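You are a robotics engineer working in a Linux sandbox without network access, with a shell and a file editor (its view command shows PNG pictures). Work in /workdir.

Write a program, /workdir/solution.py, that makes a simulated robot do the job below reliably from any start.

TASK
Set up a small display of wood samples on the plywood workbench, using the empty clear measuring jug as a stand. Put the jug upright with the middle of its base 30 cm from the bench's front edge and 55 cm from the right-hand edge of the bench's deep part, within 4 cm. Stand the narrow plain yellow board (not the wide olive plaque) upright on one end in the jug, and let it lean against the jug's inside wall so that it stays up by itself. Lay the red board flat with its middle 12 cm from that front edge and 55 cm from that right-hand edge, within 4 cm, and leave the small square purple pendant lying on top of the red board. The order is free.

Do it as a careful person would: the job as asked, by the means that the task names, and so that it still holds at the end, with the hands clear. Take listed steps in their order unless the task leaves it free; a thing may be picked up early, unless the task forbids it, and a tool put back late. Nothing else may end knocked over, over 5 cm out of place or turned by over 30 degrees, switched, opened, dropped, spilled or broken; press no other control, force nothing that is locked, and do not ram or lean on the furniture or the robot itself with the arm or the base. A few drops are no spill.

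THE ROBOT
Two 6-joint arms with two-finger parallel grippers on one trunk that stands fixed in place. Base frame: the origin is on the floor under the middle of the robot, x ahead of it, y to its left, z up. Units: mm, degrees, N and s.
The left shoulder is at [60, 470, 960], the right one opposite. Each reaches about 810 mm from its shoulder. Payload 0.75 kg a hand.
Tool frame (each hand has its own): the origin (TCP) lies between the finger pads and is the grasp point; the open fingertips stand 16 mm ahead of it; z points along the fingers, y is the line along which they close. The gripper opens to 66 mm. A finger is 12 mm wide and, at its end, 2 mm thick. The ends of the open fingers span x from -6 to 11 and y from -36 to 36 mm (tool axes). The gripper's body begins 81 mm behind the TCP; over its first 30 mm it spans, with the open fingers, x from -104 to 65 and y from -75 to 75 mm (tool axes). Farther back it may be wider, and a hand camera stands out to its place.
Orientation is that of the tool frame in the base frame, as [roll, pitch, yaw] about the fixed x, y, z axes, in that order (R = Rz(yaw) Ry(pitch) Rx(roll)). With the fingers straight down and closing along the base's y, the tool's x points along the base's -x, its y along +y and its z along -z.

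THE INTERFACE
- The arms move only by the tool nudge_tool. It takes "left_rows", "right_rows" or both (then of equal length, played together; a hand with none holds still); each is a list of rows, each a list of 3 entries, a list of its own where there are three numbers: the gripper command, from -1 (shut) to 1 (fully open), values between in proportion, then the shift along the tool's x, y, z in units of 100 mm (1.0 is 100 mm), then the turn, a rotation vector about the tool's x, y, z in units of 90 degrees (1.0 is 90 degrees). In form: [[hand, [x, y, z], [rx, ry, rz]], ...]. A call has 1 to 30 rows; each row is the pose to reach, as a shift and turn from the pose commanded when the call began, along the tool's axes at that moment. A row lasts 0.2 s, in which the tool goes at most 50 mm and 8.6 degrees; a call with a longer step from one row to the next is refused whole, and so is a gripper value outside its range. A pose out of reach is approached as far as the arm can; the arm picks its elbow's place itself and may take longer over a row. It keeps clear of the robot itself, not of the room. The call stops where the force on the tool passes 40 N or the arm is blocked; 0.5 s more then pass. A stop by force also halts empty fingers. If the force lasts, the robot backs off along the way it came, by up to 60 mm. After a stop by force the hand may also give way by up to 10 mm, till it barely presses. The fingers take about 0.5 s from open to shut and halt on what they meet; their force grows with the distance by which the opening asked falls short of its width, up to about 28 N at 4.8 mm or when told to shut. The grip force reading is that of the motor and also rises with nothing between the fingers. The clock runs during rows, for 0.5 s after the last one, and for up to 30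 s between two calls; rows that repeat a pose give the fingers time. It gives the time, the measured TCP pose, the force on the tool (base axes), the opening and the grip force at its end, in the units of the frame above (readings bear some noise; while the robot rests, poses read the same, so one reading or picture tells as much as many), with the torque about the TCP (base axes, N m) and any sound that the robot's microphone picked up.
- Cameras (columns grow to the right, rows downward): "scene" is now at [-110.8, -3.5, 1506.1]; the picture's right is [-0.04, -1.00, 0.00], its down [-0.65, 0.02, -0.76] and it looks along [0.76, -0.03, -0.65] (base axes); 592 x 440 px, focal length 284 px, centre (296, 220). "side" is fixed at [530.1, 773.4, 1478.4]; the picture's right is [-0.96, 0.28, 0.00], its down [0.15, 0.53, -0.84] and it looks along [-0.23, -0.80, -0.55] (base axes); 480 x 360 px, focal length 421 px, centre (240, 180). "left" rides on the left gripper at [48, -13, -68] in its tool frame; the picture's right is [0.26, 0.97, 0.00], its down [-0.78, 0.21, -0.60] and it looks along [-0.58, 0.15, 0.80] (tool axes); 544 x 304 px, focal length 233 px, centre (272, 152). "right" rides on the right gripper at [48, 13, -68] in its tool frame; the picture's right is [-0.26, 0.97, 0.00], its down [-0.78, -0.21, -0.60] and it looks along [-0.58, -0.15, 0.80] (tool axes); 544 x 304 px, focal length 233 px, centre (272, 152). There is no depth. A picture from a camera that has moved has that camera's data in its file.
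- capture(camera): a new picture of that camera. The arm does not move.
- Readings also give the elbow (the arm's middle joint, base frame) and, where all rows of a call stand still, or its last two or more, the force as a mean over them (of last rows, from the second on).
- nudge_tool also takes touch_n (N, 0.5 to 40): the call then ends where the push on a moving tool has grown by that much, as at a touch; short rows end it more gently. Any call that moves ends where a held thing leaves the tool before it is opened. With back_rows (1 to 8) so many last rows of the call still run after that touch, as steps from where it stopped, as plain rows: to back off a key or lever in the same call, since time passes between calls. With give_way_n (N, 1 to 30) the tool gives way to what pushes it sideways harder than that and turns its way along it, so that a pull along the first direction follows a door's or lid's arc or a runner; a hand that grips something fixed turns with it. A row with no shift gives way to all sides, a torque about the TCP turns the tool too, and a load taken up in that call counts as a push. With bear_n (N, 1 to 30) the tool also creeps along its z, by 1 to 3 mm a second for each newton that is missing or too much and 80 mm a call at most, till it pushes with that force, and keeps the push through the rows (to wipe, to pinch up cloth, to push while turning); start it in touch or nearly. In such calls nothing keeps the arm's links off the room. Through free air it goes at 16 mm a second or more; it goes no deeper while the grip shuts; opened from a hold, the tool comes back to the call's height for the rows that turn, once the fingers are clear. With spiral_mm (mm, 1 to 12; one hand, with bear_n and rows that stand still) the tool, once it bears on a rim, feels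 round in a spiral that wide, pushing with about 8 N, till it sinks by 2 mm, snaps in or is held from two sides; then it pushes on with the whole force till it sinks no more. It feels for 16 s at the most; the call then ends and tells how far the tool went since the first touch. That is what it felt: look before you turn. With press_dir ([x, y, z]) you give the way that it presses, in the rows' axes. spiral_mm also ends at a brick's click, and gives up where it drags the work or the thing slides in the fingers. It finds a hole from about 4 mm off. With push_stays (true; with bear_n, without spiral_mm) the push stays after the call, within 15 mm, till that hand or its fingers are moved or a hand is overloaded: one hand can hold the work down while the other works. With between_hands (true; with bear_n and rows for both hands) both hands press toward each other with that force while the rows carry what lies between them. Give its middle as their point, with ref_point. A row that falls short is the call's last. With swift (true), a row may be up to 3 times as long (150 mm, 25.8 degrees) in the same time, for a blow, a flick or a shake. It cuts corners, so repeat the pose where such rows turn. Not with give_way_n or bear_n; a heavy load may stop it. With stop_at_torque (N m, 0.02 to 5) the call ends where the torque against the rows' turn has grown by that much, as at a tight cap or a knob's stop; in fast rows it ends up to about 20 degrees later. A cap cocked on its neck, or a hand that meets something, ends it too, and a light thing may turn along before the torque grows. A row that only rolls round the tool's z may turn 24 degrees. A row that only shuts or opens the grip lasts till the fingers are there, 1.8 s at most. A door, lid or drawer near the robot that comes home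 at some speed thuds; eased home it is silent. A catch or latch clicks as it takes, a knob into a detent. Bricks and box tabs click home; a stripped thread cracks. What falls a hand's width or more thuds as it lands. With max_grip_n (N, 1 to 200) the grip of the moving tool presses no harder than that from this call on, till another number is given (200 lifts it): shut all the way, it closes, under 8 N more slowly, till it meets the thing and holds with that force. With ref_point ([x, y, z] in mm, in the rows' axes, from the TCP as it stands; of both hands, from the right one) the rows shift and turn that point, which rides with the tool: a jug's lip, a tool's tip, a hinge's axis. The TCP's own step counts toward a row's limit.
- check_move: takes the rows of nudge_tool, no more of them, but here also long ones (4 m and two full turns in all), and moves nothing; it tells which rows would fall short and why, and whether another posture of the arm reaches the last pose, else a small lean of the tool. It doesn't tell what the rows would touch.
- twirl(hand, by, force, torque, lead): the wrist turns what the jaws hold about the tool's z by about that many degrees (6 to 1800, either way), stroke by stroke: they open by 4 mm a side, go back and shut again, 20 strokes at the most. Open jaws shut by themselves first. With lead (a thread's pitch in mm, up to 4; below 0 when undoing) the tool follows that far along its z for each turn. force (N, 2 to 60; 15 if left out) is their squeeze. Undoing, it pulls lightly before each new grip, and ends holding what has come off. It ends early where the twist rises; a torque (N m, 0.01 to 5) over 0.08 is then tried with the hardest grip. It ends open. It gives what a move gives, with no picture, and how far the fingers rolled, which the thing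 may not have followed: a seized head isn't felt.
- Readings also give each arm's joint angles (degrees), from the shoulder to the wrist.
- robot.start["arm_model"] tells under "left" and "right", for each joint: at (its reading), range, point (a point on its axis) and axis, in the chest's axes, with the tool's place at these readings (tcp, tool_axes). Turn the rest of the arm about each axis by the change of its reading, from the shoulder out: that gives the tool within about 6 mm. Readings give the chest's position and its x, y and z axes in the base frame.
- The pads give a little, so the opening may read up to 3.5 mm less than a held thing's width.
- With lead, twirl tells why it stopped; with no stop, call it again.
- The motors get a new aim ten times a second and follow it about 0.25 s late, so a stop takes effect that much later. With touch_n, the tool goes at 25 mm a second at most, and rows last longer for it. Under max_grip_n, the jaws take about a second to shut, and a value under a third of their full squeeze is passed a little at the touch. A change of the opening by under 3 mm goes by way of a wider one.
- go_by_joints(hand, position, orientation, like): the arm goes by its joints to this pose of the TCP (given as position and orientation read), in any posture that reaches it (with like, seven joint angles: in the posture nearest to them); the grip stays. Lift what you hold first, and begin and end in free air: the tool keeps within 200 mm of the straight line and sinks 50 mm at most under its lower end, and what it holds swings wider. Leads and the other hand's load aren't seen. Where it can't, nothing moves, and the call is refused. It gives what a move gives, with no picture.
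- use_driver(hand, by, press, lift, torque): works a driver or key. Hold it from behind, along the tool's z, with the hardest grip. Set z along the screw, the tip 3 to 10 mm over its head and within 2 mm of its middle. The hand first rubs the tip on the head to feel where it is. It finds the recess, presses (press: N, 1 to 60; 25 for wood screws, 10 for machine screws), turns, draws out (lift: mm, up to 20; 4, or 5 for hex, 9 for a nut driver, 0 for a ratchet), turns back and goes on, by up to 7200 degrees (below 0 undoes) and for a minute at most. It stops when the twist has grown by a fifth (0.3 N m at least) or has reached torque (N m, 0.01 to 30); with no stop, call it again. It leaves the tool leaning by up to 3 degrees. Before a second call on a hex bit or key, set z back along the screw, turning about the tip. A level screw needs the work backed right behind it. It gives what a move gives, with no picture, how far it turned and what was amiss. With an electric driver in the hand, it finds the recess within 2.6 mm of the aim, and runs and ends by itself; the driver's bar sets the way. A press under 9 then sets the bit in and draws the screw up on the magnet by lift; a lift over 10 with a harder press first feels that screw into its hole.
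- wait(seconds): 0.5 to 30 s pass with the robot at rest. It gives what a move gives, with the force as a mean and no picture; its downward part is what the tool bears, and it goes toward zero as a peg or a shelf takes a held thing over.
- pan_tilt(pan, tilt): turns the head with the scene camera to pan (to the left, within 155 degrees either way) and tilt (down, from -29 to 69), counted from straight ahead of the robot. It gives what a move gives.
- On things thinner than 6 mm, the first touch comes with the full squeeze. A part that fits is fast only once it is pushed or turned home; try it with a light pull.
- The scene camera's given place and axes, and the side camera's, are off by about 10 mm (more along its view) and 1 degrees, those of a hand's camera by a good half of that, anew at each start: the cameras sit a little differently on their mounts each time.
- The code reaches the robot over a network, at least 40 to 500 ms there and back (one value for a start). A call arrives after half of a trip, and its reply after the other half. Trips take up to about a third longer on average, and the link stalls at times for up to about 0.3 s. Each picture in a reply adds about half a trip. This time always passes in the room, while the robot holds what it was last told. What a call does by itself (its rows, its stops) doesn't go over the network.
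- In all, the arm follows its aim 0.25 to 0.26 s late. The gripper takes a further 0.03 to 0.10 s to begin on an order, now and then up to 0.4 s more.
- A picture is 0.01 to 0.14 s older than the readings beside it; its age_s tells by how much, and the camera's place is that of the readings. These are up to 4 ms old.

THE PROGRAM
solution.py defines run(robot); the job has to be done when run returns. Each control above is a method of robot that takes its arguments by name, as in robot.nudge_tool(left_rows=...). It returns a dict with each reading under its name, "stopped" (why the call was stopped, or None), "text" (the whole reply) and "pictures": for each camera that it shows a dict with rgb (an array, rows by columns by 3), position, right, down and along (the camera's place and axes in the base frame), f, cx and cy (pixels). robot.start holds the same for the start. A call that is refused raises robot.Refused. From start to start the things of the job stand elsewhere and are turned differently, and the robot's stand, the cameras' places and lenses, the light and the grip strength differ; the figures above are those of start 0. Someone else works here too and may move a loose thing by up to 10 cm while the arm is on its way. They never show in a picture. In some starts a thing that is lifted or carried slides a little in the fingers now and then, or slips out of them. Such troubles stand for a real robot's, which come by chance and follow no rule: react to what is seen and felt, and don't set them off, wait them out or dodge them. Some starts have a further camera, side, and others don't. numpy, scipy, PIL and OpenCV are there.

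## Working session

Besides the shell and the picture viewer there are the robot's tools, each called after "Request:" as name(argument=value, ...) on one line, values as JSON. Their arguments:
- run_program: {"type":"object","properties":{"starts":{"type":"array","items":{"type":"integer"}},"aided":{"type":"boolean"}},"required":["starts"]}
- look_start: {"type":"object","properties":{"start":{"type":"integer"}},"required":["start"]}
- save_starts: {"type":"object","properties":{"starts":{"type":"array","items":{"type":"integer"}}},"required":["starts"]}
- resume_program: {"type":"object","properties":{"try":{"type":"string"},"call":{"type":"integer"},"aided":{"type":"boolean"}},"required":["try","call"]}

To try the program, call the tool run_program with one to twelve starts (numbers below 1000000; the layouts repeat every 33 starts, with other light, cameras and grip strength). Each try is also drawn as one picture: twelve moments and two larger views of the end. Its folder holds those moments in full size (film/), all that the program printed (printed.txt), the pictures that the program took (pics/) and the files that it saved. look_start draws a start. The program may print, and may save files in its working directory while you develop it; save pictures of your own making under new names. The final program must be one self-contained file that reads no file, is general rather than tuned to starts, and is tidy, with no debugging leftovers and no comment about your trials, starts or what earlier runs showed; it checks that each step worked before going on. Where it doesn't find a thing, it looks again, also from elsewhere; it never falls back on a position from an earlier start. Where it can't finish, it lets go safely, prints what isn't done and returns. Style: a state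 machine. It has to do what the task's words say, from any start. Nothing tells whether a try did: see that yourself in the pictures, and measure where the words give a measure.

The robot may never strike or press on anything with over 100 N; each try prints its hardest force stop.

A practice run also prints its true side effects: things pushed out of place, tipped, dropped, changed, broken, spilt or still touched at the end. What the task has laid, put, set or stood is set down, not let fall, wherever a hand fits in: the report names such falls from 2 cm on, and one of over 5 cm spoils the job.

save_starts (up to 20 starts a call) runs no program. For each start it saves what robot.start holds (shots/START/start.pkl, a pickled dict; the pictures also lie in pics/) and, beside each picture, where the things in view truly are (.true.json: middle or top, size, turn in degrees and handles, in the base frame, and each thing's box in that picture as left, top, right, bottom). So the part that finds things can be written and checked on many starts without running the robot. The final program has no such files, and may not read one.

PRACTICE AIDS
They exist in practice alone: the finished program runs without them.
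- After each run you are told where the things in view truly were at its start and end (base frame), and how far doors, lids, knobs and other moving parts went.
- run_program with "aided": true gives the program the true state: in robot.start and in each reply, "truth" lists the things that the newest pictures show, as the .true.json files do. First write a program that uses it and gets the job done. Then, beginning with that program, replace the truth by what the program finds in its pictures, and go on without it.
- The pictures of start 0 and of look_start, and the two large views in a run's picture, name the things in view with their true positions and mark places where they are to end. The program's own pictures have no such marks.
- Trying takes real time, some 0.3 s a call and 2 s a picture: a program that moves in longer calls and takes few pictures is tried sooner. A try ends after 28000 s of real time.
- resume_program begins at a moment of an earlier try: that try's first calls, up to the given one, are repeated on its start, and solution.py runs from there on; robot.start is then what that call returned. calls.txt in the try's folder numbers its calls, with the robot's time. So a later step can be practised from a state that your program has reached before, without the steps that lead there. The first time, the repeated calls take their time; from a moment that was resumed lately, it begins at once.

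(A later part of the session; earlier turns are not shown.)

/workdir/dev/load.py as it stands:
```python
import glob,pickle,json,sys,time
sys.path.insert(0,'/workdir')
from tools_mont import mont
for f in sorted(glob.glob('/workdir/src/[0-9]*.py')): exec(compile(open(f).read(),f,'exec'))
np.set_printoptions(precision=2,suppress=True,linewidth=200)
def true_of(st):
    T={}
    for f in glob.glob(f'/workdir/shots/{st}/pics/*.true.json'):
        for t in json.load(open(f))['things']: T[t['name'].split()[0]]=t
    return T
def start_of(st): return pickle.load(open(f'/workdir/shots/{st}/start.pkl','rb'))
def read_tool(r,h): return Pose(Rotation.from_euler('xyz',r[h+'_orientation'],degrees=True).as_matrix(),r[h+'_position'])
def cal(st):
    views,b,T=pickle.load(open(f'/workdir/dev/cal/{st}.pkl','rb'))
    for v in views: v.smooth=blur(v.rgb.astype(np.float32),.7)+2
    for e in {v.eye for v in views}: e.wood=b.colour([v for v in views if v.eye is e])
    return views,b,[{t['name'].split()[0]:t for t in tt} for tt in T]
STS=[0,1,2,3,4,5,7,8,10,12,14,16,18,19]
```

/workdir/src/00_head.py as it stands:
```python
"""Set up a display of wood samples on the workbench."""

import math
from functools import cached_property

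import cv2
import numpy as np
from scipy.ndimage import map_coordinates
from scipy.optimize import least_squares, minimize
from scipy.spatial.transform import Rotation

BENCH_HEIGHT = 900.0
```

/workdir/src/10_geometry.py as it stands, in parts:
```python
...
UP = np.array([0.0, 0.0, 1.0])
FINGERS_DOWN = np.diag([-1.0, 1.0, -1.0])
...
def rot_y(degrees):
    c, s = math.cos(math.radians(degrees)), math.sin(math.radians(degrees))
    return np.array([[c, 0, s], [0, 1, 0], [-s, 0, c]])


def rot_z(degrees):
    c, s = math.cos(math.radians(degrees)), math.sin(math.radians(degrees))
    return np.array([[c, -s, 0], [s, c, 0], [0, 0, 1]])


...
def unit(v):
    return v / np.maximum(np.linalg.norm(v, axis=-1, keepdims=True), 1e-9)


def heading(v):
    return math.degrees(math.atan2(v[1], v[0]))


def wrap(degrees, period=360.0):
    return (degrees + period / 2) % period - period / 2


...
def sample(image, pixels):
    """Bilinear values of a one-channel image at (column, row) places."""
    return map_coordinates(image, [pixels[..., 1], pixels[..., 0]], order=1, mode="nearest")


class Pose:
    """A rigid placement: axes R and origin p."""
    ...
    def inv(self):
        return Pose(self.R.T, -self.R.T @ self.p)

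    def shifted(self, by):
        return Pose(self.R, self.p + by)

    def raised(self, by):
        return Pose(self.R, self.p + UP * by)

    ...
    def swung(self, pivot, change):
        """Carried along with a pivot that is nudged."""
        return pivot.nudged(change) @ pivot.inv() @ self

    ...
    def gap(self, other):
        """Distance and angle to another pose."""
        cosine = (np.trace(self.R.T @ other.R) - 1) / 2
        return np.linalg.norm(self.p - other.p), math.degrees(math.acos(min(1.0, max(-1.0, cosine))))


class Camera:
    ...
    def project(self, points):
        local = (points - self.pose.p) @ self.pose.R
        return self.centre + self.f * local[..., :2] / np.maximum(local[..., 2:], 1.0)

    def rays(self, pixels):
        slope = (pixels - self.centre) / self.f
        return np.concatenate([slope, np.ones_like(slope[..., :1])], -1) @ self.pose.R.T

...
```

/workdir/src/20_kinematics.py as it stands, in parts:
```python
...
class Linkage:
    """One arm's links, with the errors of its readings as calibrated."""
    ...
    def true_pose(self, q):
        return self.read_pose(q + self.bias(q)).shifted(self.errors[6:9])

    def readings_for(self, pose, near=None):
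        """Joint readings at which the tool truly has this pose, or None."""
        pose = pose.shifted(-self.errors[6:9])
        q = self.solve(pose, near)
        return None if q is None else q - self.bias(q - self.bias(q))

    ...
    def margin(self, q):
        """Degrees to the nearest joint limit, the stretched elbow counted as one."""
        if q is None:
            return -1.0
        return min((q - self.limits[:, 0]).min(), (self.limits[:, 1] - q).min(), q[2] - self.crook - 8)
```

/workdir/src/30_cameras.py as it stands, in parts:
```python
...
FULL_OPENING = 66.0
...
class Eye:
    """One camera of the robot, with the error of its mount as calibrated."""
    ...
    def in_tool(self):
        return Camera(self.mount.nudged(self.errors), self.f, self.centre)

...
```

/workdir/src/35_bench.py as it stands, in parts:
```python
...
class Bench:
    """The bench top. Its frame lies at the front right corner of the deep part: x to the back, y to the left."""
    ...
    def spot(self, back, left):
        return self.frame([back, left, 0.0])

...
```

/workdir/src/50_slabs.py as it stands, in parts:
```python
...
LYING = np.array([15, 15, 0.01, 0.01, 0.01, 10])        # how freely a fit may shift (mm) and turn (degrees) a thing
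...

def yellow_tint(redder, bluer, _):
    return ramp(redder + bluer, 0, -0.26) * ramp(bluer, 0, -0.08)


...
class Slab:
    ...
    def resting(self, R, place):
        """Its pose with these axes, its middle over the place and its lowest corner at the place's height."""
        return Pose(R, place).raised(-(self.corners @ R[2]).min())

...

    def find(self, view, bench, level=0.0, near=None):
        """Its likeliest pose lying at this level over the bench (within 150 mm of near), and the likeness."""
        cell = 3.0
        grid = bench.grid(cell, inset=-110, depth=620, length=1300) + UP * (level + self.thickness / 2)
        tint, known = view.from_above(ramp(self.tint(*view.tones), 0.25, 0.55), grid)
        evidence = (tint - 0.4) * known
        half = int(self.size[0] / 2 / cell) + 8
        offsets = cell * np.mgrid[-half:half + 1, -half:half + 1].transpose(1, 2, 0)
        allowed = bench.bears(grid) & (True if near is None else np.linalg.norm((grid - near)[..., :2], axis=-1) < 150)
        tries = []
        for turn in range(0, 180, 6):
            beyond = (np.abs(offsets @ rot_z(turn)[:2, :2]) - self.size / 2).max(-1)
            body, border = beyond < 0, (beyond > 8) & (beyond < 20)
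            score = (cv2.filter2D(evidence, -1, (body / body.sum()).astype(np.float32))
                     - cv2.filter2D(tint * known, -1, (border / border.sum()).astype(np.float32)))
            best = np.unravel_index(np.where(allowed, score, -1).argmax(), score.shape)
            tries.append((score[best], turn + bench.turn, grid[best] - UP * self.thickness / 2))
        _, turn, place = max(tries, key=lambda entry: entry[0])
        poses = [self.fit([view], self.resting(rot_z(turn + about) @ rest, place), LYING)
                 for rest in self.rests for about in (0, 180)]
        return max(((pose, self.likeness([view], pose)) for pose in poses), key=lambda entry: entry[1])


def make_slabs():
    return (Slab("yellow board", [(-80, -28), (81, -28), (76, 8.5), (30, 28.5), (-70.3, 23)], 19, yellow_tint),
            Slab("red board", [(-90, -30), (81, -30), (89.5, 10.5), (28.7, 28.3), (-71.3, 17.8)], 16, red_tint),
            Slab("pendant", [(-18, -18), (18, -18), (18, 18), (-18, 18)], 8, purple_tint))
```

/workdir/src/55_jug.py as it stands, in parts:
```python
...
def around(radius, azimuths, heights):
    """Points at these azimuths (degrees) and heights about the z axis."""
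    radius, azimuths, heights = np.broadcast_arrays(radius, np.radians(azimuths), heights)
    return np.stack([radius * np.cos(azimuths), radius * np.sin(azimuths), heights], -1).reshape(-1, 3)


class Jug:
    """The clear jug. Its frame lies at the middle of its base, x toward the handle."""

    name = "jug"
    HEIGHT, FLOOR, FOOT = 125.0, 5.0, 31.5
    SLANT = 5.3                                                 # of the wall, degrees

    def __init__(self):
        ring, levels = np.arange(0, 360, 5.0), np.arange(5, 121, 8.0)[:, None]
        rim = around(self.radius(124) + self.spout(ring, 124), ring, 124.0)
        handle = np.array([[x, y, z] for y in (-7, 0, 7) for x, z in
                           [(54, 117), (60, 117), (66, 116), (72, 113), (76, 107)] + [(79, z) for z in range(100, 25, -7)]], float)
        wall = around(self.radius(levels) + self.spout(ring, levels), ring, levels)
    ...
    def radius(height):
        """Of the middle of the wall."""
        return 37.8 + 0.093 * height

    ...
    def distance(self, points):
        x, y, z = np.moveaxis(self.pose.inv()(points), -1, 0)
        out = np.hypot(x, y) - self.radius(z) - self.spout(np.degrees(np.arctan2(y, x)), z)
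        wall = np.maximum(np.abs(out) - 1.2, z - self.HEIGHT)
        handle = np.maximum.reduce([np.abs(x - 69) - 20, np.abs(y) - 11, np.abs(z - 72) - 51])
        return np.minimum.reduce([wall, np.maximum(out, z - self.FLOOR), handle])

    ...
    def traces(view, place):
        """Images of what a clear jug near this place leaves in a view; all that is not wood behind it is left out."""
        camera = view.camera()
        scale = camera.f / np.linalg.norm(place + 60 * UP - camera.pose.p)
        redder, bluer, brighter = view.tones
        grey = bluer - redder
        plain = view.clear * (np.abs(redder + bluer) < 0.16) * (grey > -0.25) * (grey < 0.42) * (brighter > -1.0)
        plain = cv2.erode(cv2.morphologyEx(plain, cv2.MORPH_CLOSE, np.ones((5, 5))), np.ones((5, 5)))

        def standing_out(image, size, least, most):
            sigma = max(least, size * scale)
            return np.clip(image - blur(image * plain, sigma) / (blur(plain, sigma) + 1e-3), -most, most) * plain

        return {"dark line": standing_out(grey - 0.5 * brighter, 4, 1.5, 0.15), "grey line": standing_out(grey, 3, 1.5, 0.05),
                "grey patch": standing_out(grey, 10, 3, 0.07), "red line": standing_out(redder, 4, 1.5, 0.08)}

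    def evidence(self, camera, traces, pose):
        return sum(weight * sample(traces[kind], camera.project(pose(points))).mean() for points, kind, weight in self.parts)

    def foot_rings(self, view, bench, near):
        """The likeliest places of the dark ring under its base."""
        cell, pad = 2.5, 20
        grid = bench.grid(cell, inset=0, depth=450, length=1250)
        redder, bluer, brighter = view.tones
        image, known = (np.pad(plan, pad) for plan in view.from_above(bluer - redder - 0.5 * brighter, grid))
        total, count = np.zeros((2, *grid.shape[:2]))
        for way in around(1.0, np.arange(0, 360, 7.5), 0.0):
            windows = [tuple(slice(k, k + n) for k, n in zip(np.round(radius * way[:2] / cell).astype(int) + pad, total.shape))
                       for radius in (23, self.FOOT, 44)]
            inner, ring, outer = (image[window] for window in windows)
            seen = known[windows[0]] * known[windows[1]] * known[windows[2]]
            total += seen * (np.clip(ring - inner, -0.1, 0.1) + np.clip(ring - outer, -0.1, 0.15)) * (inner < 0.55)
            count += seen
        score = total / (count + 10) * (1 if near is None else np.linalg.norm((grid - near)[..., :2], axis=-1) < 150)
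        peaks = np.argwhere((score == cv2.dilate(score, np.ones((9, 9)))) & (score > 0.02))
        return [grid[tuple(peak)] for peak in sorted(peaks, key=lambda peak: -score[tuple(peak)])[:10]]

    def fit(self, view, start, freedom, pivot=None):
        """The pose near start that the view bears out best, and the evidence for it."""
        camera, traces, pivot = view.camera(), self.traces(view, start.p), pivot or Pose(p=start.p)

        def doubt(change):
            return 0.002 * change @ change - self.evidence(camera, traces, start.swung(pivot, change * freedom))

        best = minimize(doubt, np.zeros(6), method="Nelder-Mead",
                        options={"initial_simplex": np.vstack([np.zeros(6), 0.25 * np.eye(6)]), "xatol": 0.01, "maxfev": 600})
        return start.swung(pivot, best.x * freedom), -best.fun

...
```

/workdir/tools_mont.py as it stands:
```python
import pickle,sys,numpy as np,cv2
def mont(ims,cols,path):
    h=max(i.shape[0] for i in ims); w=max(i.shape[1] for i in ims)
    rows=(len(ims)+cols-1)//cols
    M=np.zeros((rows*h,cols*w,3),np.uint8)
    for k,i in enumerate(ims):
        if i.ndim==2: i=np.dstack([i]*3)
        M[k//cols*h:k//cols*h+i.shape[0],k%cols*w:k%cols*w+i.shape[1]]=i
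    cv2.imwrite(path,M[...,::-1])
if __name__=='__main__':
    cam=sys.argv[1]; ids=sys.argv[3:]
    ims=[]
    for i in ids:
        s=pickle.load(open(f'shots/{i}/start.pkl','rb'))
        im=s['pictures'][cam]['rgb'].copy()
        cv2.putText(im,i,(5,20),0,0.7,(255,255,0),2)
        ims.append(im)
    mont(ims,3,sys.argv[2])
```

```bash
cd /workdir; python - <<'EOF'
s=open('src/55_jug.py').read()
s=s.replace("np.ones((5, 5))), np.ones((5, 5)))","np.ones((5, 5))), np.ones((5, 5)), borderValue=0)")
a=s.index('    def evidence'); b=s.index('    def foot_rings')
s=s[:a]+'''    def judge(self, views, place):
        """A function that tells how well the views bear out a pose near this place."""
        seen = [(view.camera(), self.traces(view, place)) for view in views]
        return lambda pose: sum(weight * sample(traces[kind], camera.project(pose(points))).mean()
                                for camera, traces in seen for points, kind, weight in self.parts)

'''+s[b:]
a=s.index('    def fit(')
s=s[:a]+'''    def fit(self, views, start, freedom, pivot=None):
        """The pose near start that the views bear out best."""
        evidence, pivot = self.judge(views, start.p), pivot or Pose(p=start.p)
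        best = minimize(lambda change: 0.002 * change @ change - evidence(start.swung(pivot, change * freedom)),
                        np.zeros(6), method="Nelder-Mead",
                        options={"initial_simplex": np.vstack([np.zeros(6), 0.25 * np.eye(6)]), "xatol": 0.01, "maxfev": 600})
        return start.swung(pivot, best.x * freedom)

    def likeness(self, views, pose):
        """The evidence for this pose, scaled like a slab's: about 1 for a jug in plain sight."""
        return float(np.mean([self.judge([view], pose.p)(pose) / (0.16 if view.eye.links else 0.085) for view in views]))

    def find(self, views, bench, level=0.0, near=None):
        """Its likeliest pose standing on the bench (within 150 mm of near), and the likeness in the first view."""
        tries = []
        for place in self.foot_rings(views[0], bench, near):
            evidence = self.judge(views, place)
            tries += [(evidence(pose), pose) for pose in (Pose(rot_z(turn), place).raised(level) for turn in range(0, 360, 8))]
        if not tries:
            return None, 0.0
        pose = self.fit(views, max(tries, key=lambda entry: entry[0])[1], LYING)
        return pose, self.likeness(views[:1], pose)

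    def grasps(self):
        """Pinches of the rim, clear of handle and spout, the fingers leaning within the wall's plane."""
        found = []
        for azimuth in (side * turn for turn in range(35, 140, 15) for side in (1, -1)):
            wall = Pose(rot_z(azimuth)) @ Pose(rot_y(self.SLANT), [self.radius(112), 0, 112])
            for spin, lean in product((90, -90), (0, 12, -12, 24, -24, 34, -34, 42, -42, 50, -50)):
                hold = wall @ Pose(rot_z(spin) @ FINGERS_DOWN @ rot_y(lean)) @ Pose(p=-PAD)
                found.append(Grasp(hold, 44.0, (0.3, 14.0), (lean / 22) ** 2 + ((abs(azimuth) - 80) / 70) ** 2))
        return found
'''
open('src/55_jug.py','w').write(s)

s=open('src/50_slabs.py').read()
s=s.replace('''def yellow_tint''','''PAD = np.array([3.0, 0.0, 5.0])                         # the middle of what the fingers grip, in the tool's axes

Grasp = namedtuple("Grasp", "hold opening widths cost")  # hold: the tool in the thing's frame; widths: of a good grip


def yellow_tint''')
s=s.replace('''    def find(self, view, bench, level=0.0, near=None):
        """Its likeliest pose lying at this level over the bench (within 150 mm of near), and the likeness."""
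        cell = 3.0
''','''    def find(self, views, bench, level=0.0, near=None):
        """Its likeliest pose in the first view, lying at this level (within 150 mm of near), and the likeness."""
        view, cell = views[0], 3.0
''')
s=s.replace('''

def make_slabs''','''
    def span(self, station, across):
        """Where the two opposite sides lie along one of its axes, at a station along its length, and their mean slope."""
        if across == 2:
            return -self.thickness / 2, self.thickness / 2, 0.0
        sides = []
        for sign in (-1, 1):
            facing = sign * self.normals[:, 1] > 0.5
            normals, offsets = self.normals[facing], self.offsets[facing]
            places = (offsets - normals[:, 0] * station) / normals[:, 1]
            nearest = np.argmin(sign * places)
            sides.append((places[nearest], wrap(heading(normals[nearest]) - 90, 180)))
        return sides[0][0], sides[1][0], (sides[0][1] + sides[1][1]) / 2

    def grasps(self, stations=(0, -18, 15, -35), leans=(0, 12, -12, 22, -22, 30, -30)):
        """Grips from above across the thing as it lies, the fingertips just clear of what it lies on."""
        found, top = [], self.pose.R[2]
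        square, flat = self.size[0] < 50, abs(top[2]) > 0.7
        floor, height = (self.corners @ top).min(), np.ptp(self.corners @ top)
        for station, spin, lean in product((0,) if square else stations, (0, 180, 90, 270)[:4 if square else 2], leans):
            low, high, slope = self.span(station, 1 if flat else 2)
            along = rot_z(slope)[:, 0]
            along = unit(along - top * (along @ top))
            middle = np.array([station, (low + high) / 2 if flat else 0.0, 0.0])
            upright = Pose(np.c_[along, np.cross(top, along), top], middle + top * (floor - middle @ top))
            tool = Pose(rot_z(spin) @ FINGERS_DOWN @ rot_y(lean)) @ Pose(p=-PAD)
            tips = tool([[-2, 0, 16], [10, 0, 16]])[:, 2].min()
            hold = upright @ tool.raised(max(min(2.5, 0.2 * height), height - 22) - tips)
            found.append(Grasp(hold, FULL_OPENING, (high - low - 7, high - low + 6),
                               (lean / 20) ** 2 + ((station - stations[0]) / 25) ** 2))
        return found


def make_slabs''')
open('src/50_slabs.py','w').write(s)
s=open('src/00_head.py').read()
s=s.replace('from functools import cached_property\n','from collections import namedtuple\nfrom functools import cached_property, lru_cache\nfrom itertools import product\n')
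open('src/00_head.py','w').write(s)
EOF
cat > src/70_planner.py <<'EOF'

# ---------------------------------------------------------------- planning

Goal = namedtuple("Goal", "pose drop cost")             # drop: the straight way down into the pose, mm
Plan = namedtuple("Plan", "arm grasp goal")
LIFT, BACK_OFF = 25.0, 60.0                             # mm that a thing is lifted, and that the open hand keeps off


@lru_cache(maxsize=None)
def hand_points(opening):
    """Points on the fingers and on the gripper's body with its camera (tool axes)."""
    depth = np.array([16, 8, 0, -8, -16, -25, -35, -47, -60, -72])
    left, right, back = (np.interp(-depth, [-16, 15, 60, 81], values) for values in
                         ([-3, -12, -27, -30], [10, 16, 25, 30], [3, 15, 33, 36]))
    fingers = [[x, side * (opening / 2 + y), z] for z, a, b, c in zip(depth, left, right, back) for side in (1, -1)
               for x in np.linspace(a, b, 3) for y in np.linspace(0, c, 2 + int(c / 9))]
    body = np.array(list(product(np.linspace(-104, 65, 15), np.linspace(-75, 75, 13), (-81, -96, -111))))
    body = body[(body[:, 2] == -81) | (np.abs(body[:, 1]) == 75) | (np.abs(body[:, 0] + 19.5) > 84)]
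    camera = list(product((40, 52, 65), np.linspace(-36, 36, 7), (-60, -72)))
    wrist = around(50.0, np.arange(0, 360, 30), np.arange(-130, -231, -25.0)[:, None])
    return np.array(fingers), np.vstack([body, camera, wrist])


def backed_off(tool):
    """Where the open hand is before it grips at this pose, and after it has let go."""
    return tool.shifted(BACK_OFF * unit(0.6 * UP - tool.R[:, 2]))


class Planner:
    """Chooses arm, grip and way so that all is within reach and nothing else is touched."""

    def __init__(self, arms, bench, things):
        self.arms, self.bench, self.things = arms, bench, things

    @staticmethod
    def posture(arm, tool):
        """Joint readings for a pose of the tool, away from the limits and from a straight wrist, or None."""
        q = arm.links.readings_for(tool)
        return q if arm.links.margin(q) > 3 and q[4] > 14 and abs(q[3]) < 140 else None

    def strain(self, arm, *tools):
        """How awkward the worst of these poses is; infinite if one is out of reach."""
        worst = 0.0
        for tool in tools:
            q = self.posture(arm, tool)
            if q is None:
                return math.inf
            worst = max(worst, (max(0, 20 - arm.links.margin(q)) / 11) ** 2 + (max(0, 35 - q[4]) / 14) ** 2 + (q[3] / 130) ** 2)
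        return worst

    def line(self, arm, start, end):
        """Joint readings along the straight way between two poses, or None."""
        count = 1 + int(max(np.array(start.gap(end)) / (12, 6)))
        path = [self.posture(arm, start.toward(end, k / count)) for k in range(count + 1)]
        if any(q is None for q in path) or np.abs(np.diff(path, axis=0)).max() > 25:
            return None
        return path

    def clearance(self, points, but=()):
        """The least distance of these points from the things."""
        return min([thing.distance(points).min() for thing in self.things if thing.pose and thing not in but] + [200.0])

    def crowding(self, tool, opening, thing, pose, drop=0.0):
        """How tight it is for the hand around the thing at this pose, and on the way; infinite if it would touch."""
        fingers, body = hand_points(opening)
        if tool(body)[:, 2].min() < self.bench.z + 18:
            return math.inf
        stops = [tool, tool.toward(backed_off(tool), 0.4), backed_off(tool), tool.raised(drop / 4), tool.raised(drop)]
        room = min(self.clearance(np.vstack([stop(fingers) for stop in stops]), [thing]),
                   self.clearance(np.vstack([stop(body) for stop in stops]), [thing]) - 6,
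                   thing.distance((thing.pose @ pose.inv() @ tool)(body)).min())
        return math.inf if room < self.least_room(thing, pose) else (max(0, 18 - room) / 7) ** 2

    def least_room(self, thing, pose):
        """Fingers that hold a thin thing on top of another one come close to that one."""
        return 0.5 if thing.size[0] < 50 and pose.p[2] > self.bench.z + 12 else 3.5

    def pick_cost(self, arm, thing, pose, grasp):
        tool = pose @ grasp.hold
        cost = grasp.cost + self.strain(arm, tool, tool.raised(LIFT), backed_off(tool))
        return cost if cost == math.inf else cost + self.crowding(tool, grasp.opening, thing, pose, LIFT)

    def best_goal(self, arm, thing, hold, opening, goals, start=None, bound=math.inf):
        """The cheapest goal for this hold, and its cost; a long way round for the wrist from start counts too."""
        options = []
        for goal in goals:
            tool = goal.pose @ hold
            cost = goal.cost + self.strain(arm, tool, tool.raised(goal.drop), backed_off(tool))
            if cost < bound:
                turn = 0 if start is None else np.abs(self.posture(arm, tool) - start)[3:].sum()
                options.append((cost + (turn / 300) ** 2, goal))
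        best = None
        for cost, goal in sorted(options, key=lambda option: option[0]):
            if cost < bound:
                tool = goal.pose @ hold
                cost += self.crowding(tool, opening, thing, goal.pose, goal.drop)
                if cost < bound and self.line(arm, tool.raised(goal.drop), tool):
                    best, bound = goal, cost
        return best, bound

    def transfer(self, thing, grasps, goals, pose=None, bound=math.inf):
        """The cheapest plan that takes the thing from its pose to one of the goals, or None, and its cost."""
        pose, best = pose or thing.pose, None
        picks = [(self.pick_cost(arm, thing, pose, grasp), arm, grasp) for arm in self.arms for grasp in grasps]
        for cost, arm, grasp in sorted(picks, key=lambda pick: pick[0]):
            if cost < bound:
                goal, more = self.best_goal(arm, thing, grasp.hold, grasp.opening, goals,
                                            self.posture(arm, pose @ grasp.hold), bound - cost)
                if goal:
                    best, bound = Plan(arm, grasp, goal), cost + more
        return best, bound

    def lifted(self, arm, q, by):
        """The posture with the hand so much higher, drawn in if the arm is too short for that, or None."""
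        tool = arm.links.true_pose(q)
        inward = unit((arm.links.shoulder - self.bench.z * UP - tool.p + 200 * tool.R[:, 2]) * [1, 1, 0])
        for drawn in range(0, 200, 10):
            higher = arm.links.readings_for(tool.raised(by).shifted(inward * drawn), q)
            if arm.links.margin(higher) > 1 and higher[4] > 8 and np.abs(higher - q).max() < 100:
                return higher
        return None

    def route(self, arm, start, end, hold=None):
        """A free way between two postures, as low as the things allow, or None; hold is that on the arm's load."""
        points = np.vstack(hand_points(round(arm.opening)) + ((hold.inv()(arm.load.skin),) if arm.load else ()))
        count = 3 + int(np.abs(end - start).max() / 4)
        direct = list(np.linspace(start, end, count))
        lows = np.array([arm.links.true_pose(q)(points)[:, 2].min() - self.bench.z for q in direct])
        ends = [arm.links.true_pose(q)(points) for q in (start, end)]
        rooms = [self.clearance(cloud, [arm.load]) for cloud in ends]

        def free(q):
            cloud = arm.links.true_pose(q)(points)
            gone = [np.linalg.norm((cloud - there)[:, :2], axis=1).max() for there in ends]
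            return self.clearance(cloud, [arm.load]) > min(20, *(room - 2 + 0.2 * far for room, far in zip(rooms, gone)))

        for cruise in ((25, 45, 80, 150, 200) if arm.load else (70, 150, 200)):
            rises = np.maximum(np.maximum(np.linspace(lows[0], lows[-1], count), cruise) - lows, 0)
            steps = ([(start, by) for by in np.arange(0, rises[0], 15)] + list(zip(direct, rises))
                     + [(end, by) for by in np.arange(0, rises[-1], 15)[::-1]])
            path = [q if by < 1 else self.lifted(arm, q, by) for q, by in steps]
            if all(q is not None and free(q) for q in path) and np.abs(np.diff(path, axis=0)).max() < 40:
                return path
        return None

    def viewpoints(self, target, distance):
        """Arms and postures from which a hand's camera sees the target over the fingers, the easiest first."""
        options = []
        for arm, lean, spin in product(self.arms, (0, 20, 40, 55), (0, 45, -45, 90, -90)):
            R = rot_z(heading(target - arm.links.shoulder)) @ rot_y(-lean) @ rot_z(spin) @ FINGERS_DOWN
            camera = arm.eye.in_tool()
            tool = Pose(R, target - R @ (camera.pose.p + distance * unit(camera.rays(camera.centre - [0, 65]))))
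            cost = self.strain(arm, tool) + (lean / 25) ** 2 + (spin / 100) ** 2
            cloud = tool(np.vstack(hand_points(FULL_OPENING)))
            if cost < math.inf and cloud[:, 2].min() > self.bench.z + 60 and self.clearance(cloud) > 35:
                options.append((cost, arm, self.posture(arm, tool)))
        return [option[1:] for option in sorted(options, key=lambda option: option[0])]
EOF
cat > src/75_display.py <<'EOF'

# ---------------------------------------------------------------- the display that is asked for

class Display:
    """The four things, where they are to go, and whether they are there."""

    JUG_SPOT, RED_SPOT = (300.0, 550.0), (120.0, 550.0)         # from the front edge and from the right-hand edge
    LEAN, SIDEWAYS = 13.0, 3.0                                  # of the yellow board when it is let go, degrees

    def __init__(self, bench):
        self.bench, self.jug = bench, Jug()
        self.yellow, self.red, self.pendant = make_slabs()
        self.things = [self.jug, self.yellow, self.red, self.pendant]

    def off_spot(self, thing, spot):
        return np.linalg.norm((thing.pose.p - self.bench.spot(*spot))[:2])

    def in_jug(self, pose):
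        """Whether the yellow board at this pose stands on one end in the jug."""
        foot = self.jug.pose.inv()(pose([-80 * np.sign(pose.R[2, 0]), 0, 0]))
        return abs(pose.R[2, 0]) > 0.85 and np.linalg.norm(foot[:2]) < 36 and foot[2] < 25

    def on_red(self, pose):
        middle = self.red.pose.inv()(pose.p)
        return pose.p[2] > self.red.pose.p[2] + 6 and abs(middle[0]) < 55 and abs(middle[1]) < 17

    def is_done(self, thing):
        if thing.pose is None:
            return False
        if thing is self.jug:
            return self.off_spot(thing, self.JUG_SPOT) < 28
        if thing is self.yellow:
            return self.jug.pose is not None and self.in_jug(thing.pose)
        if thing is self.red:
            return self.off_spot(thing, self.RED_SPOT) < 28 and abs(thing.pose.R[2, 2]) > 0.98
        return self.red.pose is not None and self.on_red(thing.pose)

    def flat_on(self, thing, place, turn):
        """The thing's pose at a place, the same side up as now."""
        if thing is self.jug:
            return Pose(rot_z(turn), place)
        return thing.resting(rot_z(turn) @ max(thing.rests, key=lambda rest: rest[2] @ thing.pose.R[2]), place)

    def leaning(self, azimuth, face):
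        """The yellow board on its narrow end in the jug, its top just short of the rim at this azimuth."""
        board, jug = self.yellow, self.jug
        R = rot_z(azimuth) @ rot_y(self.LEAN) @ rot_z(0 if face > 0 else 180) @ rot_y(90) @ rot_z(-self.SIDEWAYS)
        pose = board.resting(R, jug.pose.p + UP * jug.FLOOR)
        points, toward = pose(board.skin) - jug.pose.p, rot_z(azimuth)[:, 0]
        at_rim = points[np.abs(points[:, 2] - jug.HEIGHT + 3) < 4]
        ahead, aside = at_rim @ toward, at_rim @ np.cross(UP, toward)
        centring = -(aside.max() + aside.min()) / 2
        room = np.sqrt((jug.radius(jug.HEIGHT) - 4.5) ** 2 - (aside + centring) ** 2) - ahead
        return pose.shifted(room.min() * toward + centring * np.cross(UP, toward))

    def goals(self, thing):
        bench = self.bench
        if thing is self.jug:                                   # its handle best points away from the robot
            return [Goal(Pose(rot_z(turn), bench.spot(*self.JUG_SPOT)), LIFT, (turn / 120) ** 2) for turn in range(-140, 141, 10)]
        if thing is self.yellow:
            return [Goal(self.leaning(azimuth, face), self.jug.HEIGHT + 15, 0.0)
                    for azimuth in range(0, 360, 10) for face in (1, -1)]
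        if thing is self.red:                                   # it best lies along the front edge
            return [Goal(self.flat_on(thing, bench.spot(*self.RED_SPOT), bench.turn + turn), LIFT, math.cos(math.radians(turn)) ** 2)
                    for turn in range(0, 360, 10)]
        top = self.red.pose.p + UP * self.red.thickness / 2
        return [Goal(self.flat_on(thing, top, turn), LIFT, 0.0) for turn in range(0, 360, 15)]

    def grasps(self, thing):
        """The grips with which a thing can be brought to its goal: the yellow board is taken at its wide end."""
        if thing is self.yellow:
            return thing.grasps(stations=(-60,), leans=(0, 10, -10, 20, -20, 30, -30, 38, -38))
        return thing.grasps()

    def in_the_way(self, thing, goal):
        """The other things that are too near to this goal, but for those that belong there."""
        belongs = {self.yellow: self.jug, self.pendant: self.red}.get(thing)
        points = np.vstack([goal.pose(thing.skin), goal.pose.raised(8)(thing.skin)])
        return [other for other in self.things if other.pose and other is not thing and other is not belongs
                and (other.distance(points).min() < 12 or np.linalg.norm((other.pose.p - goal.pose.p)[:2]) < 40)]
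EOF
sed -i 's/^    HEIGHT, FLOOR, FOOT = 125.0, 5.0, 31.5/&\n    size = (148.0, 100.0)/' src/55_jug.py
cat > dev/pl.py <<'EOF'
exec(open('dev/load.py').read())
class FA:
    def __init__(s,h,S): s.name=h; s.links=Linkage(S['arm_model'][h],np.array([0,0,960.])); s.opening=66; s.load=None; s.eye=Eye(S['pictures'][h],s.links,read_tool(S,h))
def world(st):
    S=start_of(st); T=true_of(st); w=T['workbench']['top']; b=Bench((w[0]-360,w[1]-647.5),0.); D=Display(b)
    t=T['measuring']; D.jug.pose=Pose(rot_z(t['yaw']),np.array(t['centre'])-rot_z(t['yaw'])@[14,0,62])
    for s,k,o in ((D.yellow,'yellow',0),(D.red,'red',-1.8),(D.pendant,'purple',45)): s.pose=s.resting(rot_z(T[k]['yaw']+o),[*T[k]['centre'][:2],900])
    return D,Planner([FA('left',S),FA('right',S)],b,D.things)
tilt=lambda T:round(math.degrees(math.acos(min(1,-T.R[2,2]))))
if __name__=='__main__':
  for st in range(int(sys.argv[1]),20,2):
    D,P=world(st)
    for th in D.things:
        t=time.time(); G=[g for g in D.goals(th) if not D.in_the_way(th,g)]; p,c=P.transfer(th,D.grasps(th),G)
        if p:
            a,b=th.pose@p.grasp.hold,p.goal.pose@p.grasp.hold
            print(st,th.name[:6],p.arm.name,'cost %.1f'%c,'tilt',tilt(a),tilt(b),P.posture(p.arm,a).round(),P.posture(p.arm,b).round(),'crowd %.1f'%P.crowding(b,p.grasp.opening,th,p.goal.pose,p.goal.drop),'yaw',round(heading(p.goal.pose.R[:,0])),round(time.time()-t,1)); th.pose=p.goal.pose
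        else: print(st,th.name[:6],'NONE',len(G),round(time.time()-t,1)); th.pose=G[len(G)//4].pose if th is not D.yellow else G[38].pose
EOF
export OMP_NUM_THREADS=1; python dev/pl.py 0 > /tmp/c0 2>&1 & python dev/pl.py 1 > /tmp/c1 2>&1; wait; cat /tmp/c0 /tmp/c1 | sort -k2,2 -k1,1n
```

```text
0 jug left cost 0.6 tilt 13 13 [ 23.   6.  91.  10.  74. -74.] [ 38.  30.  56.  -2.  81. -17.] crowd 0.0 yaw -50 0.9
1 jug left cost 1.6 tilt 25 25 [ 31.  12.  85.  21.  68. -71.] [ 44.  35.  49.   4.  71. -23.] crowd 0.0 yaw -60 0.8
2 jug left cost 1.6 tilt 25 25 [ 31.  12.  85.  21.  68. -71.] [ 44.  35.  49.   4.  71. -23.] crowd 0.0 yaw -60 0.6
3 jug left cost 4.2 tilt 42 42 [26. 23. 77. 42. 65. 96.] [ 41.  40.  48.  15.  52. 149.] crowd 0.0 yaw -60 0.5
4 jug left cost 4.2 tilt 42 42 [ 40.  17.  86.  32.  45. -59.] [ 48.  41.  46.  14.  53. -29.] crowd 0.0 yaw -80 0.5
5 jug left cost 4.2 tilt 42 42 [ 35.  20.  82.  40.  58. 102.] [ 46.  40.  48.  19.  54. 143.] crowd 0.0 yaw -70 0.7
6 jug left cost 4.2 tilt 42 42 [ 40.  17.  86.  32.  45. -59.] [ 48.  41.  46.  14.  53. -29.] crowd 0.0 yaw -80 0.7
7 jug left cost 0.6 tilt 13 13 [ 23.   6.  91.  10.  74. -74.] [ 38.  30.  56.  -2.  81. -17.] crowd 0.0 yaw -50 1.0
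8 jug left cost 2.8 tilt 34 34 [ 24.  20.  78.  33.  69. -81.] [ 41.  39.  46.   4.  61. -17.] crowd 0.0 yaw -50 0.6
9 jug left cost 4.2 tilt 42 42 [ 40.  17.  86.  32.  45. -59.] [ 48.  41.  46.  14.  53. -29.] crowd 0.0 yaw -80 0.6
10 jug left cost 4.2 tilt 42 42 [ 35.  20.  82.  40.  58. 102.] [ 46.  40.  48.  19.  54. 143.] crowd 0.0 yaw -70 0.7
11 jug left cost 1.6 tilt 25 25 [ 31.  12.  85.  21.  68. -71.] [ 44.  35.  49.   4.  71. -23.] crowd 0.0 yaw -60 0.7
12 jug left cost 4.2 tilt 42 42 [ 40.  17.  86.  32.  45. -59.] [ 48.  41.  46.  14.  53. -29.] crowd 0.0 yaw -80 0.7
13 jug left cost 1.6 tilt 25 25 [ 31.  12.  85.  21.  68. -71.] [ 44.  35.  49.   4.  71. -23.] crowd 0.0 yaw -60 0.7
14 jug left cost 4.2 tilt 42 42 [ 40.  17.  86.  32.  45. -59.] [ 48.  41.  46.  14.  53. -29.] crowd 0.0 yaw -80 0.7
15 jug left cost 1.6 tilt 25 25 [ 31.  12.  85.  21.  68. -71.] [ 44.  35.  49.   4.  71. -23.] crowd 0.0 yaw -60 0.7
16 jug left cost 2.8 tilt 34 34 [ 24.  20.  78.  33.  69. -81.] [ 41.  39.  46.   4.  61. -17.] crowd 0.0 yaw -50 0.6
17 jug left cost 4.2 tilt 42 42 [ 35.  20.  82.  40.  58. 102.] [ 46.  40.  48.  19.  54. 143.] crowd 0.0 yaw -70 0.7
18 jug left cost 4.2 tilt 42 42 [ 35.  20.  82.  40.  58. 102.] [ 46.  40.  48.  19.  54. 143.] crowd 0.0 yaw -70 0.6
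19 jug left cost 1.6 tilt 25 25 [ 31.  12.  85.  21.  68. -71.] [ 44.  35.  49.   4.  71. -23.] crowd 0.0 yaw -60 0.7
0 pendan left cost 5.0 tilt 12 12 [ 29.   3. 116. -10.  69. 132.] [ 51.  18.  91. -12.  76. 115.] crowd 4.6 yaw -120 2.5
1 pendan left cost 5.0 tilt 12 12 [ 30.   5. 113.   8.  52. -36.] [ 51.  26.  79.  10.  69. -58.] crowd 4.6 yaw 165 2.3
2 pendan left cost 4.6 tilt 0 0 [ 23.   8. 108.  -0.  64. 148.] [ 54.  30.  71.  -0.  79. 144.] crowd 4.6 yaw -90 1.4
3 pendan left cost 5.3 tilt 12 12 [ 26.   7. 110.   9.  54. 137.] [ 49.  41.  52.  10.  80. 123.] crowd 4.9 yaw -105 1.2
4 pendan left cost 5.0 tilt 12 12 [ 39.  13. 101.  -3.  54.  13.] [ 59.  42.  51.   3.  76. -16.] crowd 4.6 yaw 15 0.6
5 pendan left cost 5.0 tilt 12 12 [ 30.   7. 110.  13.  60. 100.] [ 58.  42.  51.   7.  77. 147.] crowd 4.6 yaw -90 0.9
6 pendan left cost 5.0 tilt 12 12 [ 43.   0. 119.  13.  58. 102.] [ 58.  41.  52.   7.  77. 147.] crowd 4.6 yaw 0 1.0
7 pendan left cost 5.0 tilt 12 12 [ 24.   2. 116. -13.  66. 113.] [ 51.  18.  91. -12.  76. 115.] crowd 4.6 yaw 60 2.4
8 pendan left cost 5.0 tilt 0 0 [ 18.  12. 102.  -0.  66. 114.] [ 50.  37.  59.  -0.  84. 125.] crowd 5.0 yaw 165 1.9
9 pendan left cost 5.0 tilt 12 12 [ 43.  15.  99.   7.  56. 150.] [ 58.  42.  52.   7.  77. 147.] crowd 4.6 yaw -90 0.9
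10 pendan left cost 5.0 tilt 12 12 [ 41.  -3. 123.  -2.  49.   9.] [ 59.  42.  50.   3.  76. -16.] crowd 4.6 yaw 105 0.9
11 pendan left cost 5.0 tilt 12 12 [ 36.   6. 112.  10.  54. -48.] [ 52.  24.  81.   8.  66. -41.] crowd 4.6 yaw 90 2.2
12 pendan left cost 5.0 tilt 12 12 [ 40.   9. 108.  11.  56. 126.] [ 58.  42.  52.   7.  77. 147.] crowd 4.6 yaw 90 1.0
13 pendan left cost 4.6 tilt 0 0 [ 29.   1. 117.  -0.  62. -17.] [ 55.  31.  69.  -0.  80. -35.] crowd 4.6 yaw 0 2.2
14 pendan left cost 5.0 tilt 12 12 [ 59.  11. 104.  -1.  53.   6.] [ 59.  42.  51.   3.  76. -16.] crowd 4.6 yaw 15 1.1
15 pendan left cost 5.0 tilt 12 12 [ 20.   7. 110.   8.  53. -35.] [ 52.  24.  81.   8.  66. -41.] crowd 4.6 yaw -90 2.3
16 pendan left cost 5.0 tilt 0 0 [ 25.  14.  99.  -0.  67. -60.] [ 50.  38.  57.  -0.  85. -55.] crowd 5.0 yaw -105 1.9
17 pendan left cost 5.0 tilt 12 12 [ 30.  24.  84.  12.  68. 103.] [ 58.  42.  51.   7.  77. 147.] crowd 4.6 yaw 180 0.8
18 pendan left cost 5.0 tilt 12 12 [ 37.  15.  99.  10.  58. 129.] [ 58.  42.  51.   7.  77. 147.] crowd 4.6 yaw -90 1.0
19 pendan left cost 4.6 tilt 0 0 [ 46.  -7. 127.  -0.  60. 145.] [ 54.  30.  71.  -0.  79. 144.] crowd 4.6 yaw 0 2.1
0 red bo right cost 4.8 tilt 30 30 [33. 28. 82.  3. 99.  6.] [  68.   54.   35.   -8.   62. -163.] crowd 0.0 yaw 50 0.3
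1 red bo right cost 0.9 tilt 12 12 [ 20.  31.  74.   6.  65. 150.] [ 59.  44.  50.   5.  75. 155.] crowd 0.0 yaw 80 0.2
2 red bo right cost 0.9 tilt 12 12 [25. 17. 96. 10. 75. 52.] [ 59.  46.  46.   7.  78. 145.] crowd 0.0 yaw -90 0.3
3 red bo right cost 0.5 tilt 12 12 [ 17.  -6. 126.   4.  49. -15.] [ 53.  45.  47.   4.  76. -20.] crowd 0.0 yaw 70 0.3
4 red bo right cost 0.0 tilt 0 0 [ 19.  20.  90.   0.  70. -11.] [ 57.  37.  62.   0.  81. -36.] crowd 0.0 yaw -90 0.2
5 red bo right cost 0.0 tilt 0 0 [ 15.  31.  71.   0.  77. -11.] [ 57.  37.  62.   0.  81. -36.] crowd 0.0 yaw -90 0.2
6 red bo right cost 0.1 tilt 0 0 [16. 27. 78.  0. 74. 48.] [ 57.  37.  62.   0.  81. -36.] crowd 0.0 yaw -90 0.3
7 red bo right cost 4.3 tilt 30 30 [ 55.   8. 113. -34.  63. -72.] [  68.   54.   35.   -8.   62. -163.] crowd 0.0 yaw 50 0.4
8 red bo right cost 1.3 tilt 22 22 [  6.  24.  87.  19.  55. 124.] [ 54.  48.  45.  11.  68. 149.] crowd 0.0 yaw -100 0.2
9 red bo right cost 0.0 tilt 0 0 [ 15.  14. 100.   0.  67. 133.] [ 56.  36.  63.   0.  81. 143.] crowd 0.0 yaw 90 0.3
10 red bo right cost 0.0 tilt 0 0 [ 37.  10. 105.   0.  65.  94.] [ 56.  36.  64.   0.  80. 143.] crowd 0.0 yaw -90 0.3
11 red bo right cost 0.9 tilt 12 12 [ 32.  12. 103.  -6.  54.  25.] [ 60.  46.  45.   5.  77. -24.] crowd 0.0 yaw -100 0.3
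12 red bo right cost 0.0 tilt 0 0 [ 20.   9. 106.   0.  65.  -4.] [ 57.  37.  62.   0.  81. -36.] crowd 0.0 yaw -90 0.2
13 red bo right cost 1.0 tilt 12 12 [ 15.  18.  94.  12.  64. 108.] [ 58.  46.  46.   7.  78. 144.] crowd 0.0 yaw 90 0.4
14 red bo right cost 0.0 tilt 0 0 [ 14.  29.  75.   0.  76. -10.] [ 57.  37.  62.   0.  81. -36.] crowd 0.0 yaw -90 0.2
15 red bo right cost 0.8 tilt 12 12 [ 15. -11. 131.   2.  48.  -8.] [ 60.  46.  46.   5.  77. -24.] crowd 0.0 yaw -100 0.2
16 red bo right cost 1.5 tilt 22 22 [16. 39. 61. 15. 96. 43.] [ 54.  49.  43.  11.  69. 149.] crowd 0.0 yaw 80 0.3
17 red bo right cost 0.0 tilt 0 0 [  6.  29.  75.   0.  76. 123.] [ 56.  36.  64.   0.  80. 143.] crowd 0.0 yaw -90 0.3
18 red bo right cost 0.0 tilt 0 0 [ 16.  -0. 118.   0.  62. -24.] [ 57.  37.  62.   0.  81. -36.] crowd 0.0 yaw -90 0.3
19 red bo right cost 0.8 tilt 12 12 [ 11.   4. 114.  13.  59. 103.] [ 59.  46.  46.   7.  78. 145.] crowd 0.0 yaw -90 0.3
0 yellow left cost 2.6 tilt 10 67 [ 64.  39.  59.  -9.  88. 122.] [17. 29. 75. 70. 69. 82.] crowd 1.9 yaw 77 0.7
1 yellow right cost 4.5 tilt 10 93 [43. 38. 60.  6. 89. 40.] [  65.   46.   61. -105.   57.  114.] crowd 3.1 yaw 23 0.4
2 yellow right cost 4.9 tilt 20 83 [  43.   41.   57.  -17.   71. -122.] [  38.   34.   76.  109.   34. -115.] crowd 2.7 yaw 83 0.2
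3 yellow right cost 4.5 tilt 20 83 [  41.   11.  106.  -17.   48. -131.] [  30.   37.   72.  101.   41. -109.] crowd 2.7 yaw 83 0.5
4 yellow right cost 2.5 tilt 10 67 [ 35.  16.  97.  11.  67. -93.] [ 53.  34.  67. -67.  42. -98.] crowd 1.9 yaw 177 0.4
5 yellow right cost 2.9 tilt 10 67 [ 47.   2. 116.  -7.  54.  41.] [ 53.  33.  67. -68.  42. -98.] crowd 1.9 yaw 177 0.6
6 yellow right cost 3.4 tilt 10 67 [ 64.  18.  93. -10.  72. 110.] [ 53.  34.  67. -67.  42. -98.] crowd 1.9 yaw 177 0.8
7 yellow NONE 72 0.1
8 yellow right cost 4.6 tilt 10 93 [29. 39. 58. 10. 83. 89.] [  57.   45.   63. -117.   42.  124.] crowd 3.1 yaw 33 0.3
9 yellow right cost 3.9 tilt 10 67 [ 55.  38.  61.  -4.  91. 157.] [ 53.  34.  67. -67.  42. -98.] crowd 1.9 yaw 177 0.6
10 yellow NONE 72 0.2
11 yellow right cost 4.7 tilt 10 93 [ 57.  10. 105.  -2.  55.   8.] [  65.   47.   61. -106.   58.  -65.] crowd 3.4 yaw 23 0.3
12 yellow right cost 3.9 tilt 10 67 [  42.   32.   70.    2.   87. -167.] [ 53.  34.  67. -67.  42. -98.] crowd 1.9 yaw 177 0.4
13 yellow left cost 3.7 tilt 10 67 [ 57.  48.  42.   8.  84. -50.] [ 53.  33.  68. -69.  52. -96.] crowd 1.9 yaw 167 0.5
14 yellow right cost 2.6 tilt 10 67 [ 35.  14.  99.   9.  60. -55.] [ 53.  34.  67. -67.  42. -98.] crowd 1.9 yaw 177 0.5
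15 yellow right cost 4.7 tilt 20 83 [  42.   22.   90.  -11.   50. -149.] [  38.   34.   76.  109.   34. -115.] crowd 2.7 yaw 83 0.3
16 yellow right cost 5.6 tilt 0 103 [45. 45. 47.  0. 88. 77.] [  57.   49.   63. -131.   50.  135.] crowd 3.5 yaw 33 0.2
17 yellow right cost 3.0 tilt 10 67 [ 54.  -6. 125. -10.  56.  65.] [ 53.  33.  67. -68.  42. -98.] crowd 1.9 yaw 177 0.6
18 yellow NONE 72 0.2
19 yellow right cost 4.7 tilt 20 83 [  58.   21.   92.  -20.   58. -115.] [  38.   34.   76.  109.   34. -115.] crowd 2.7 yaw 83 0.4
```

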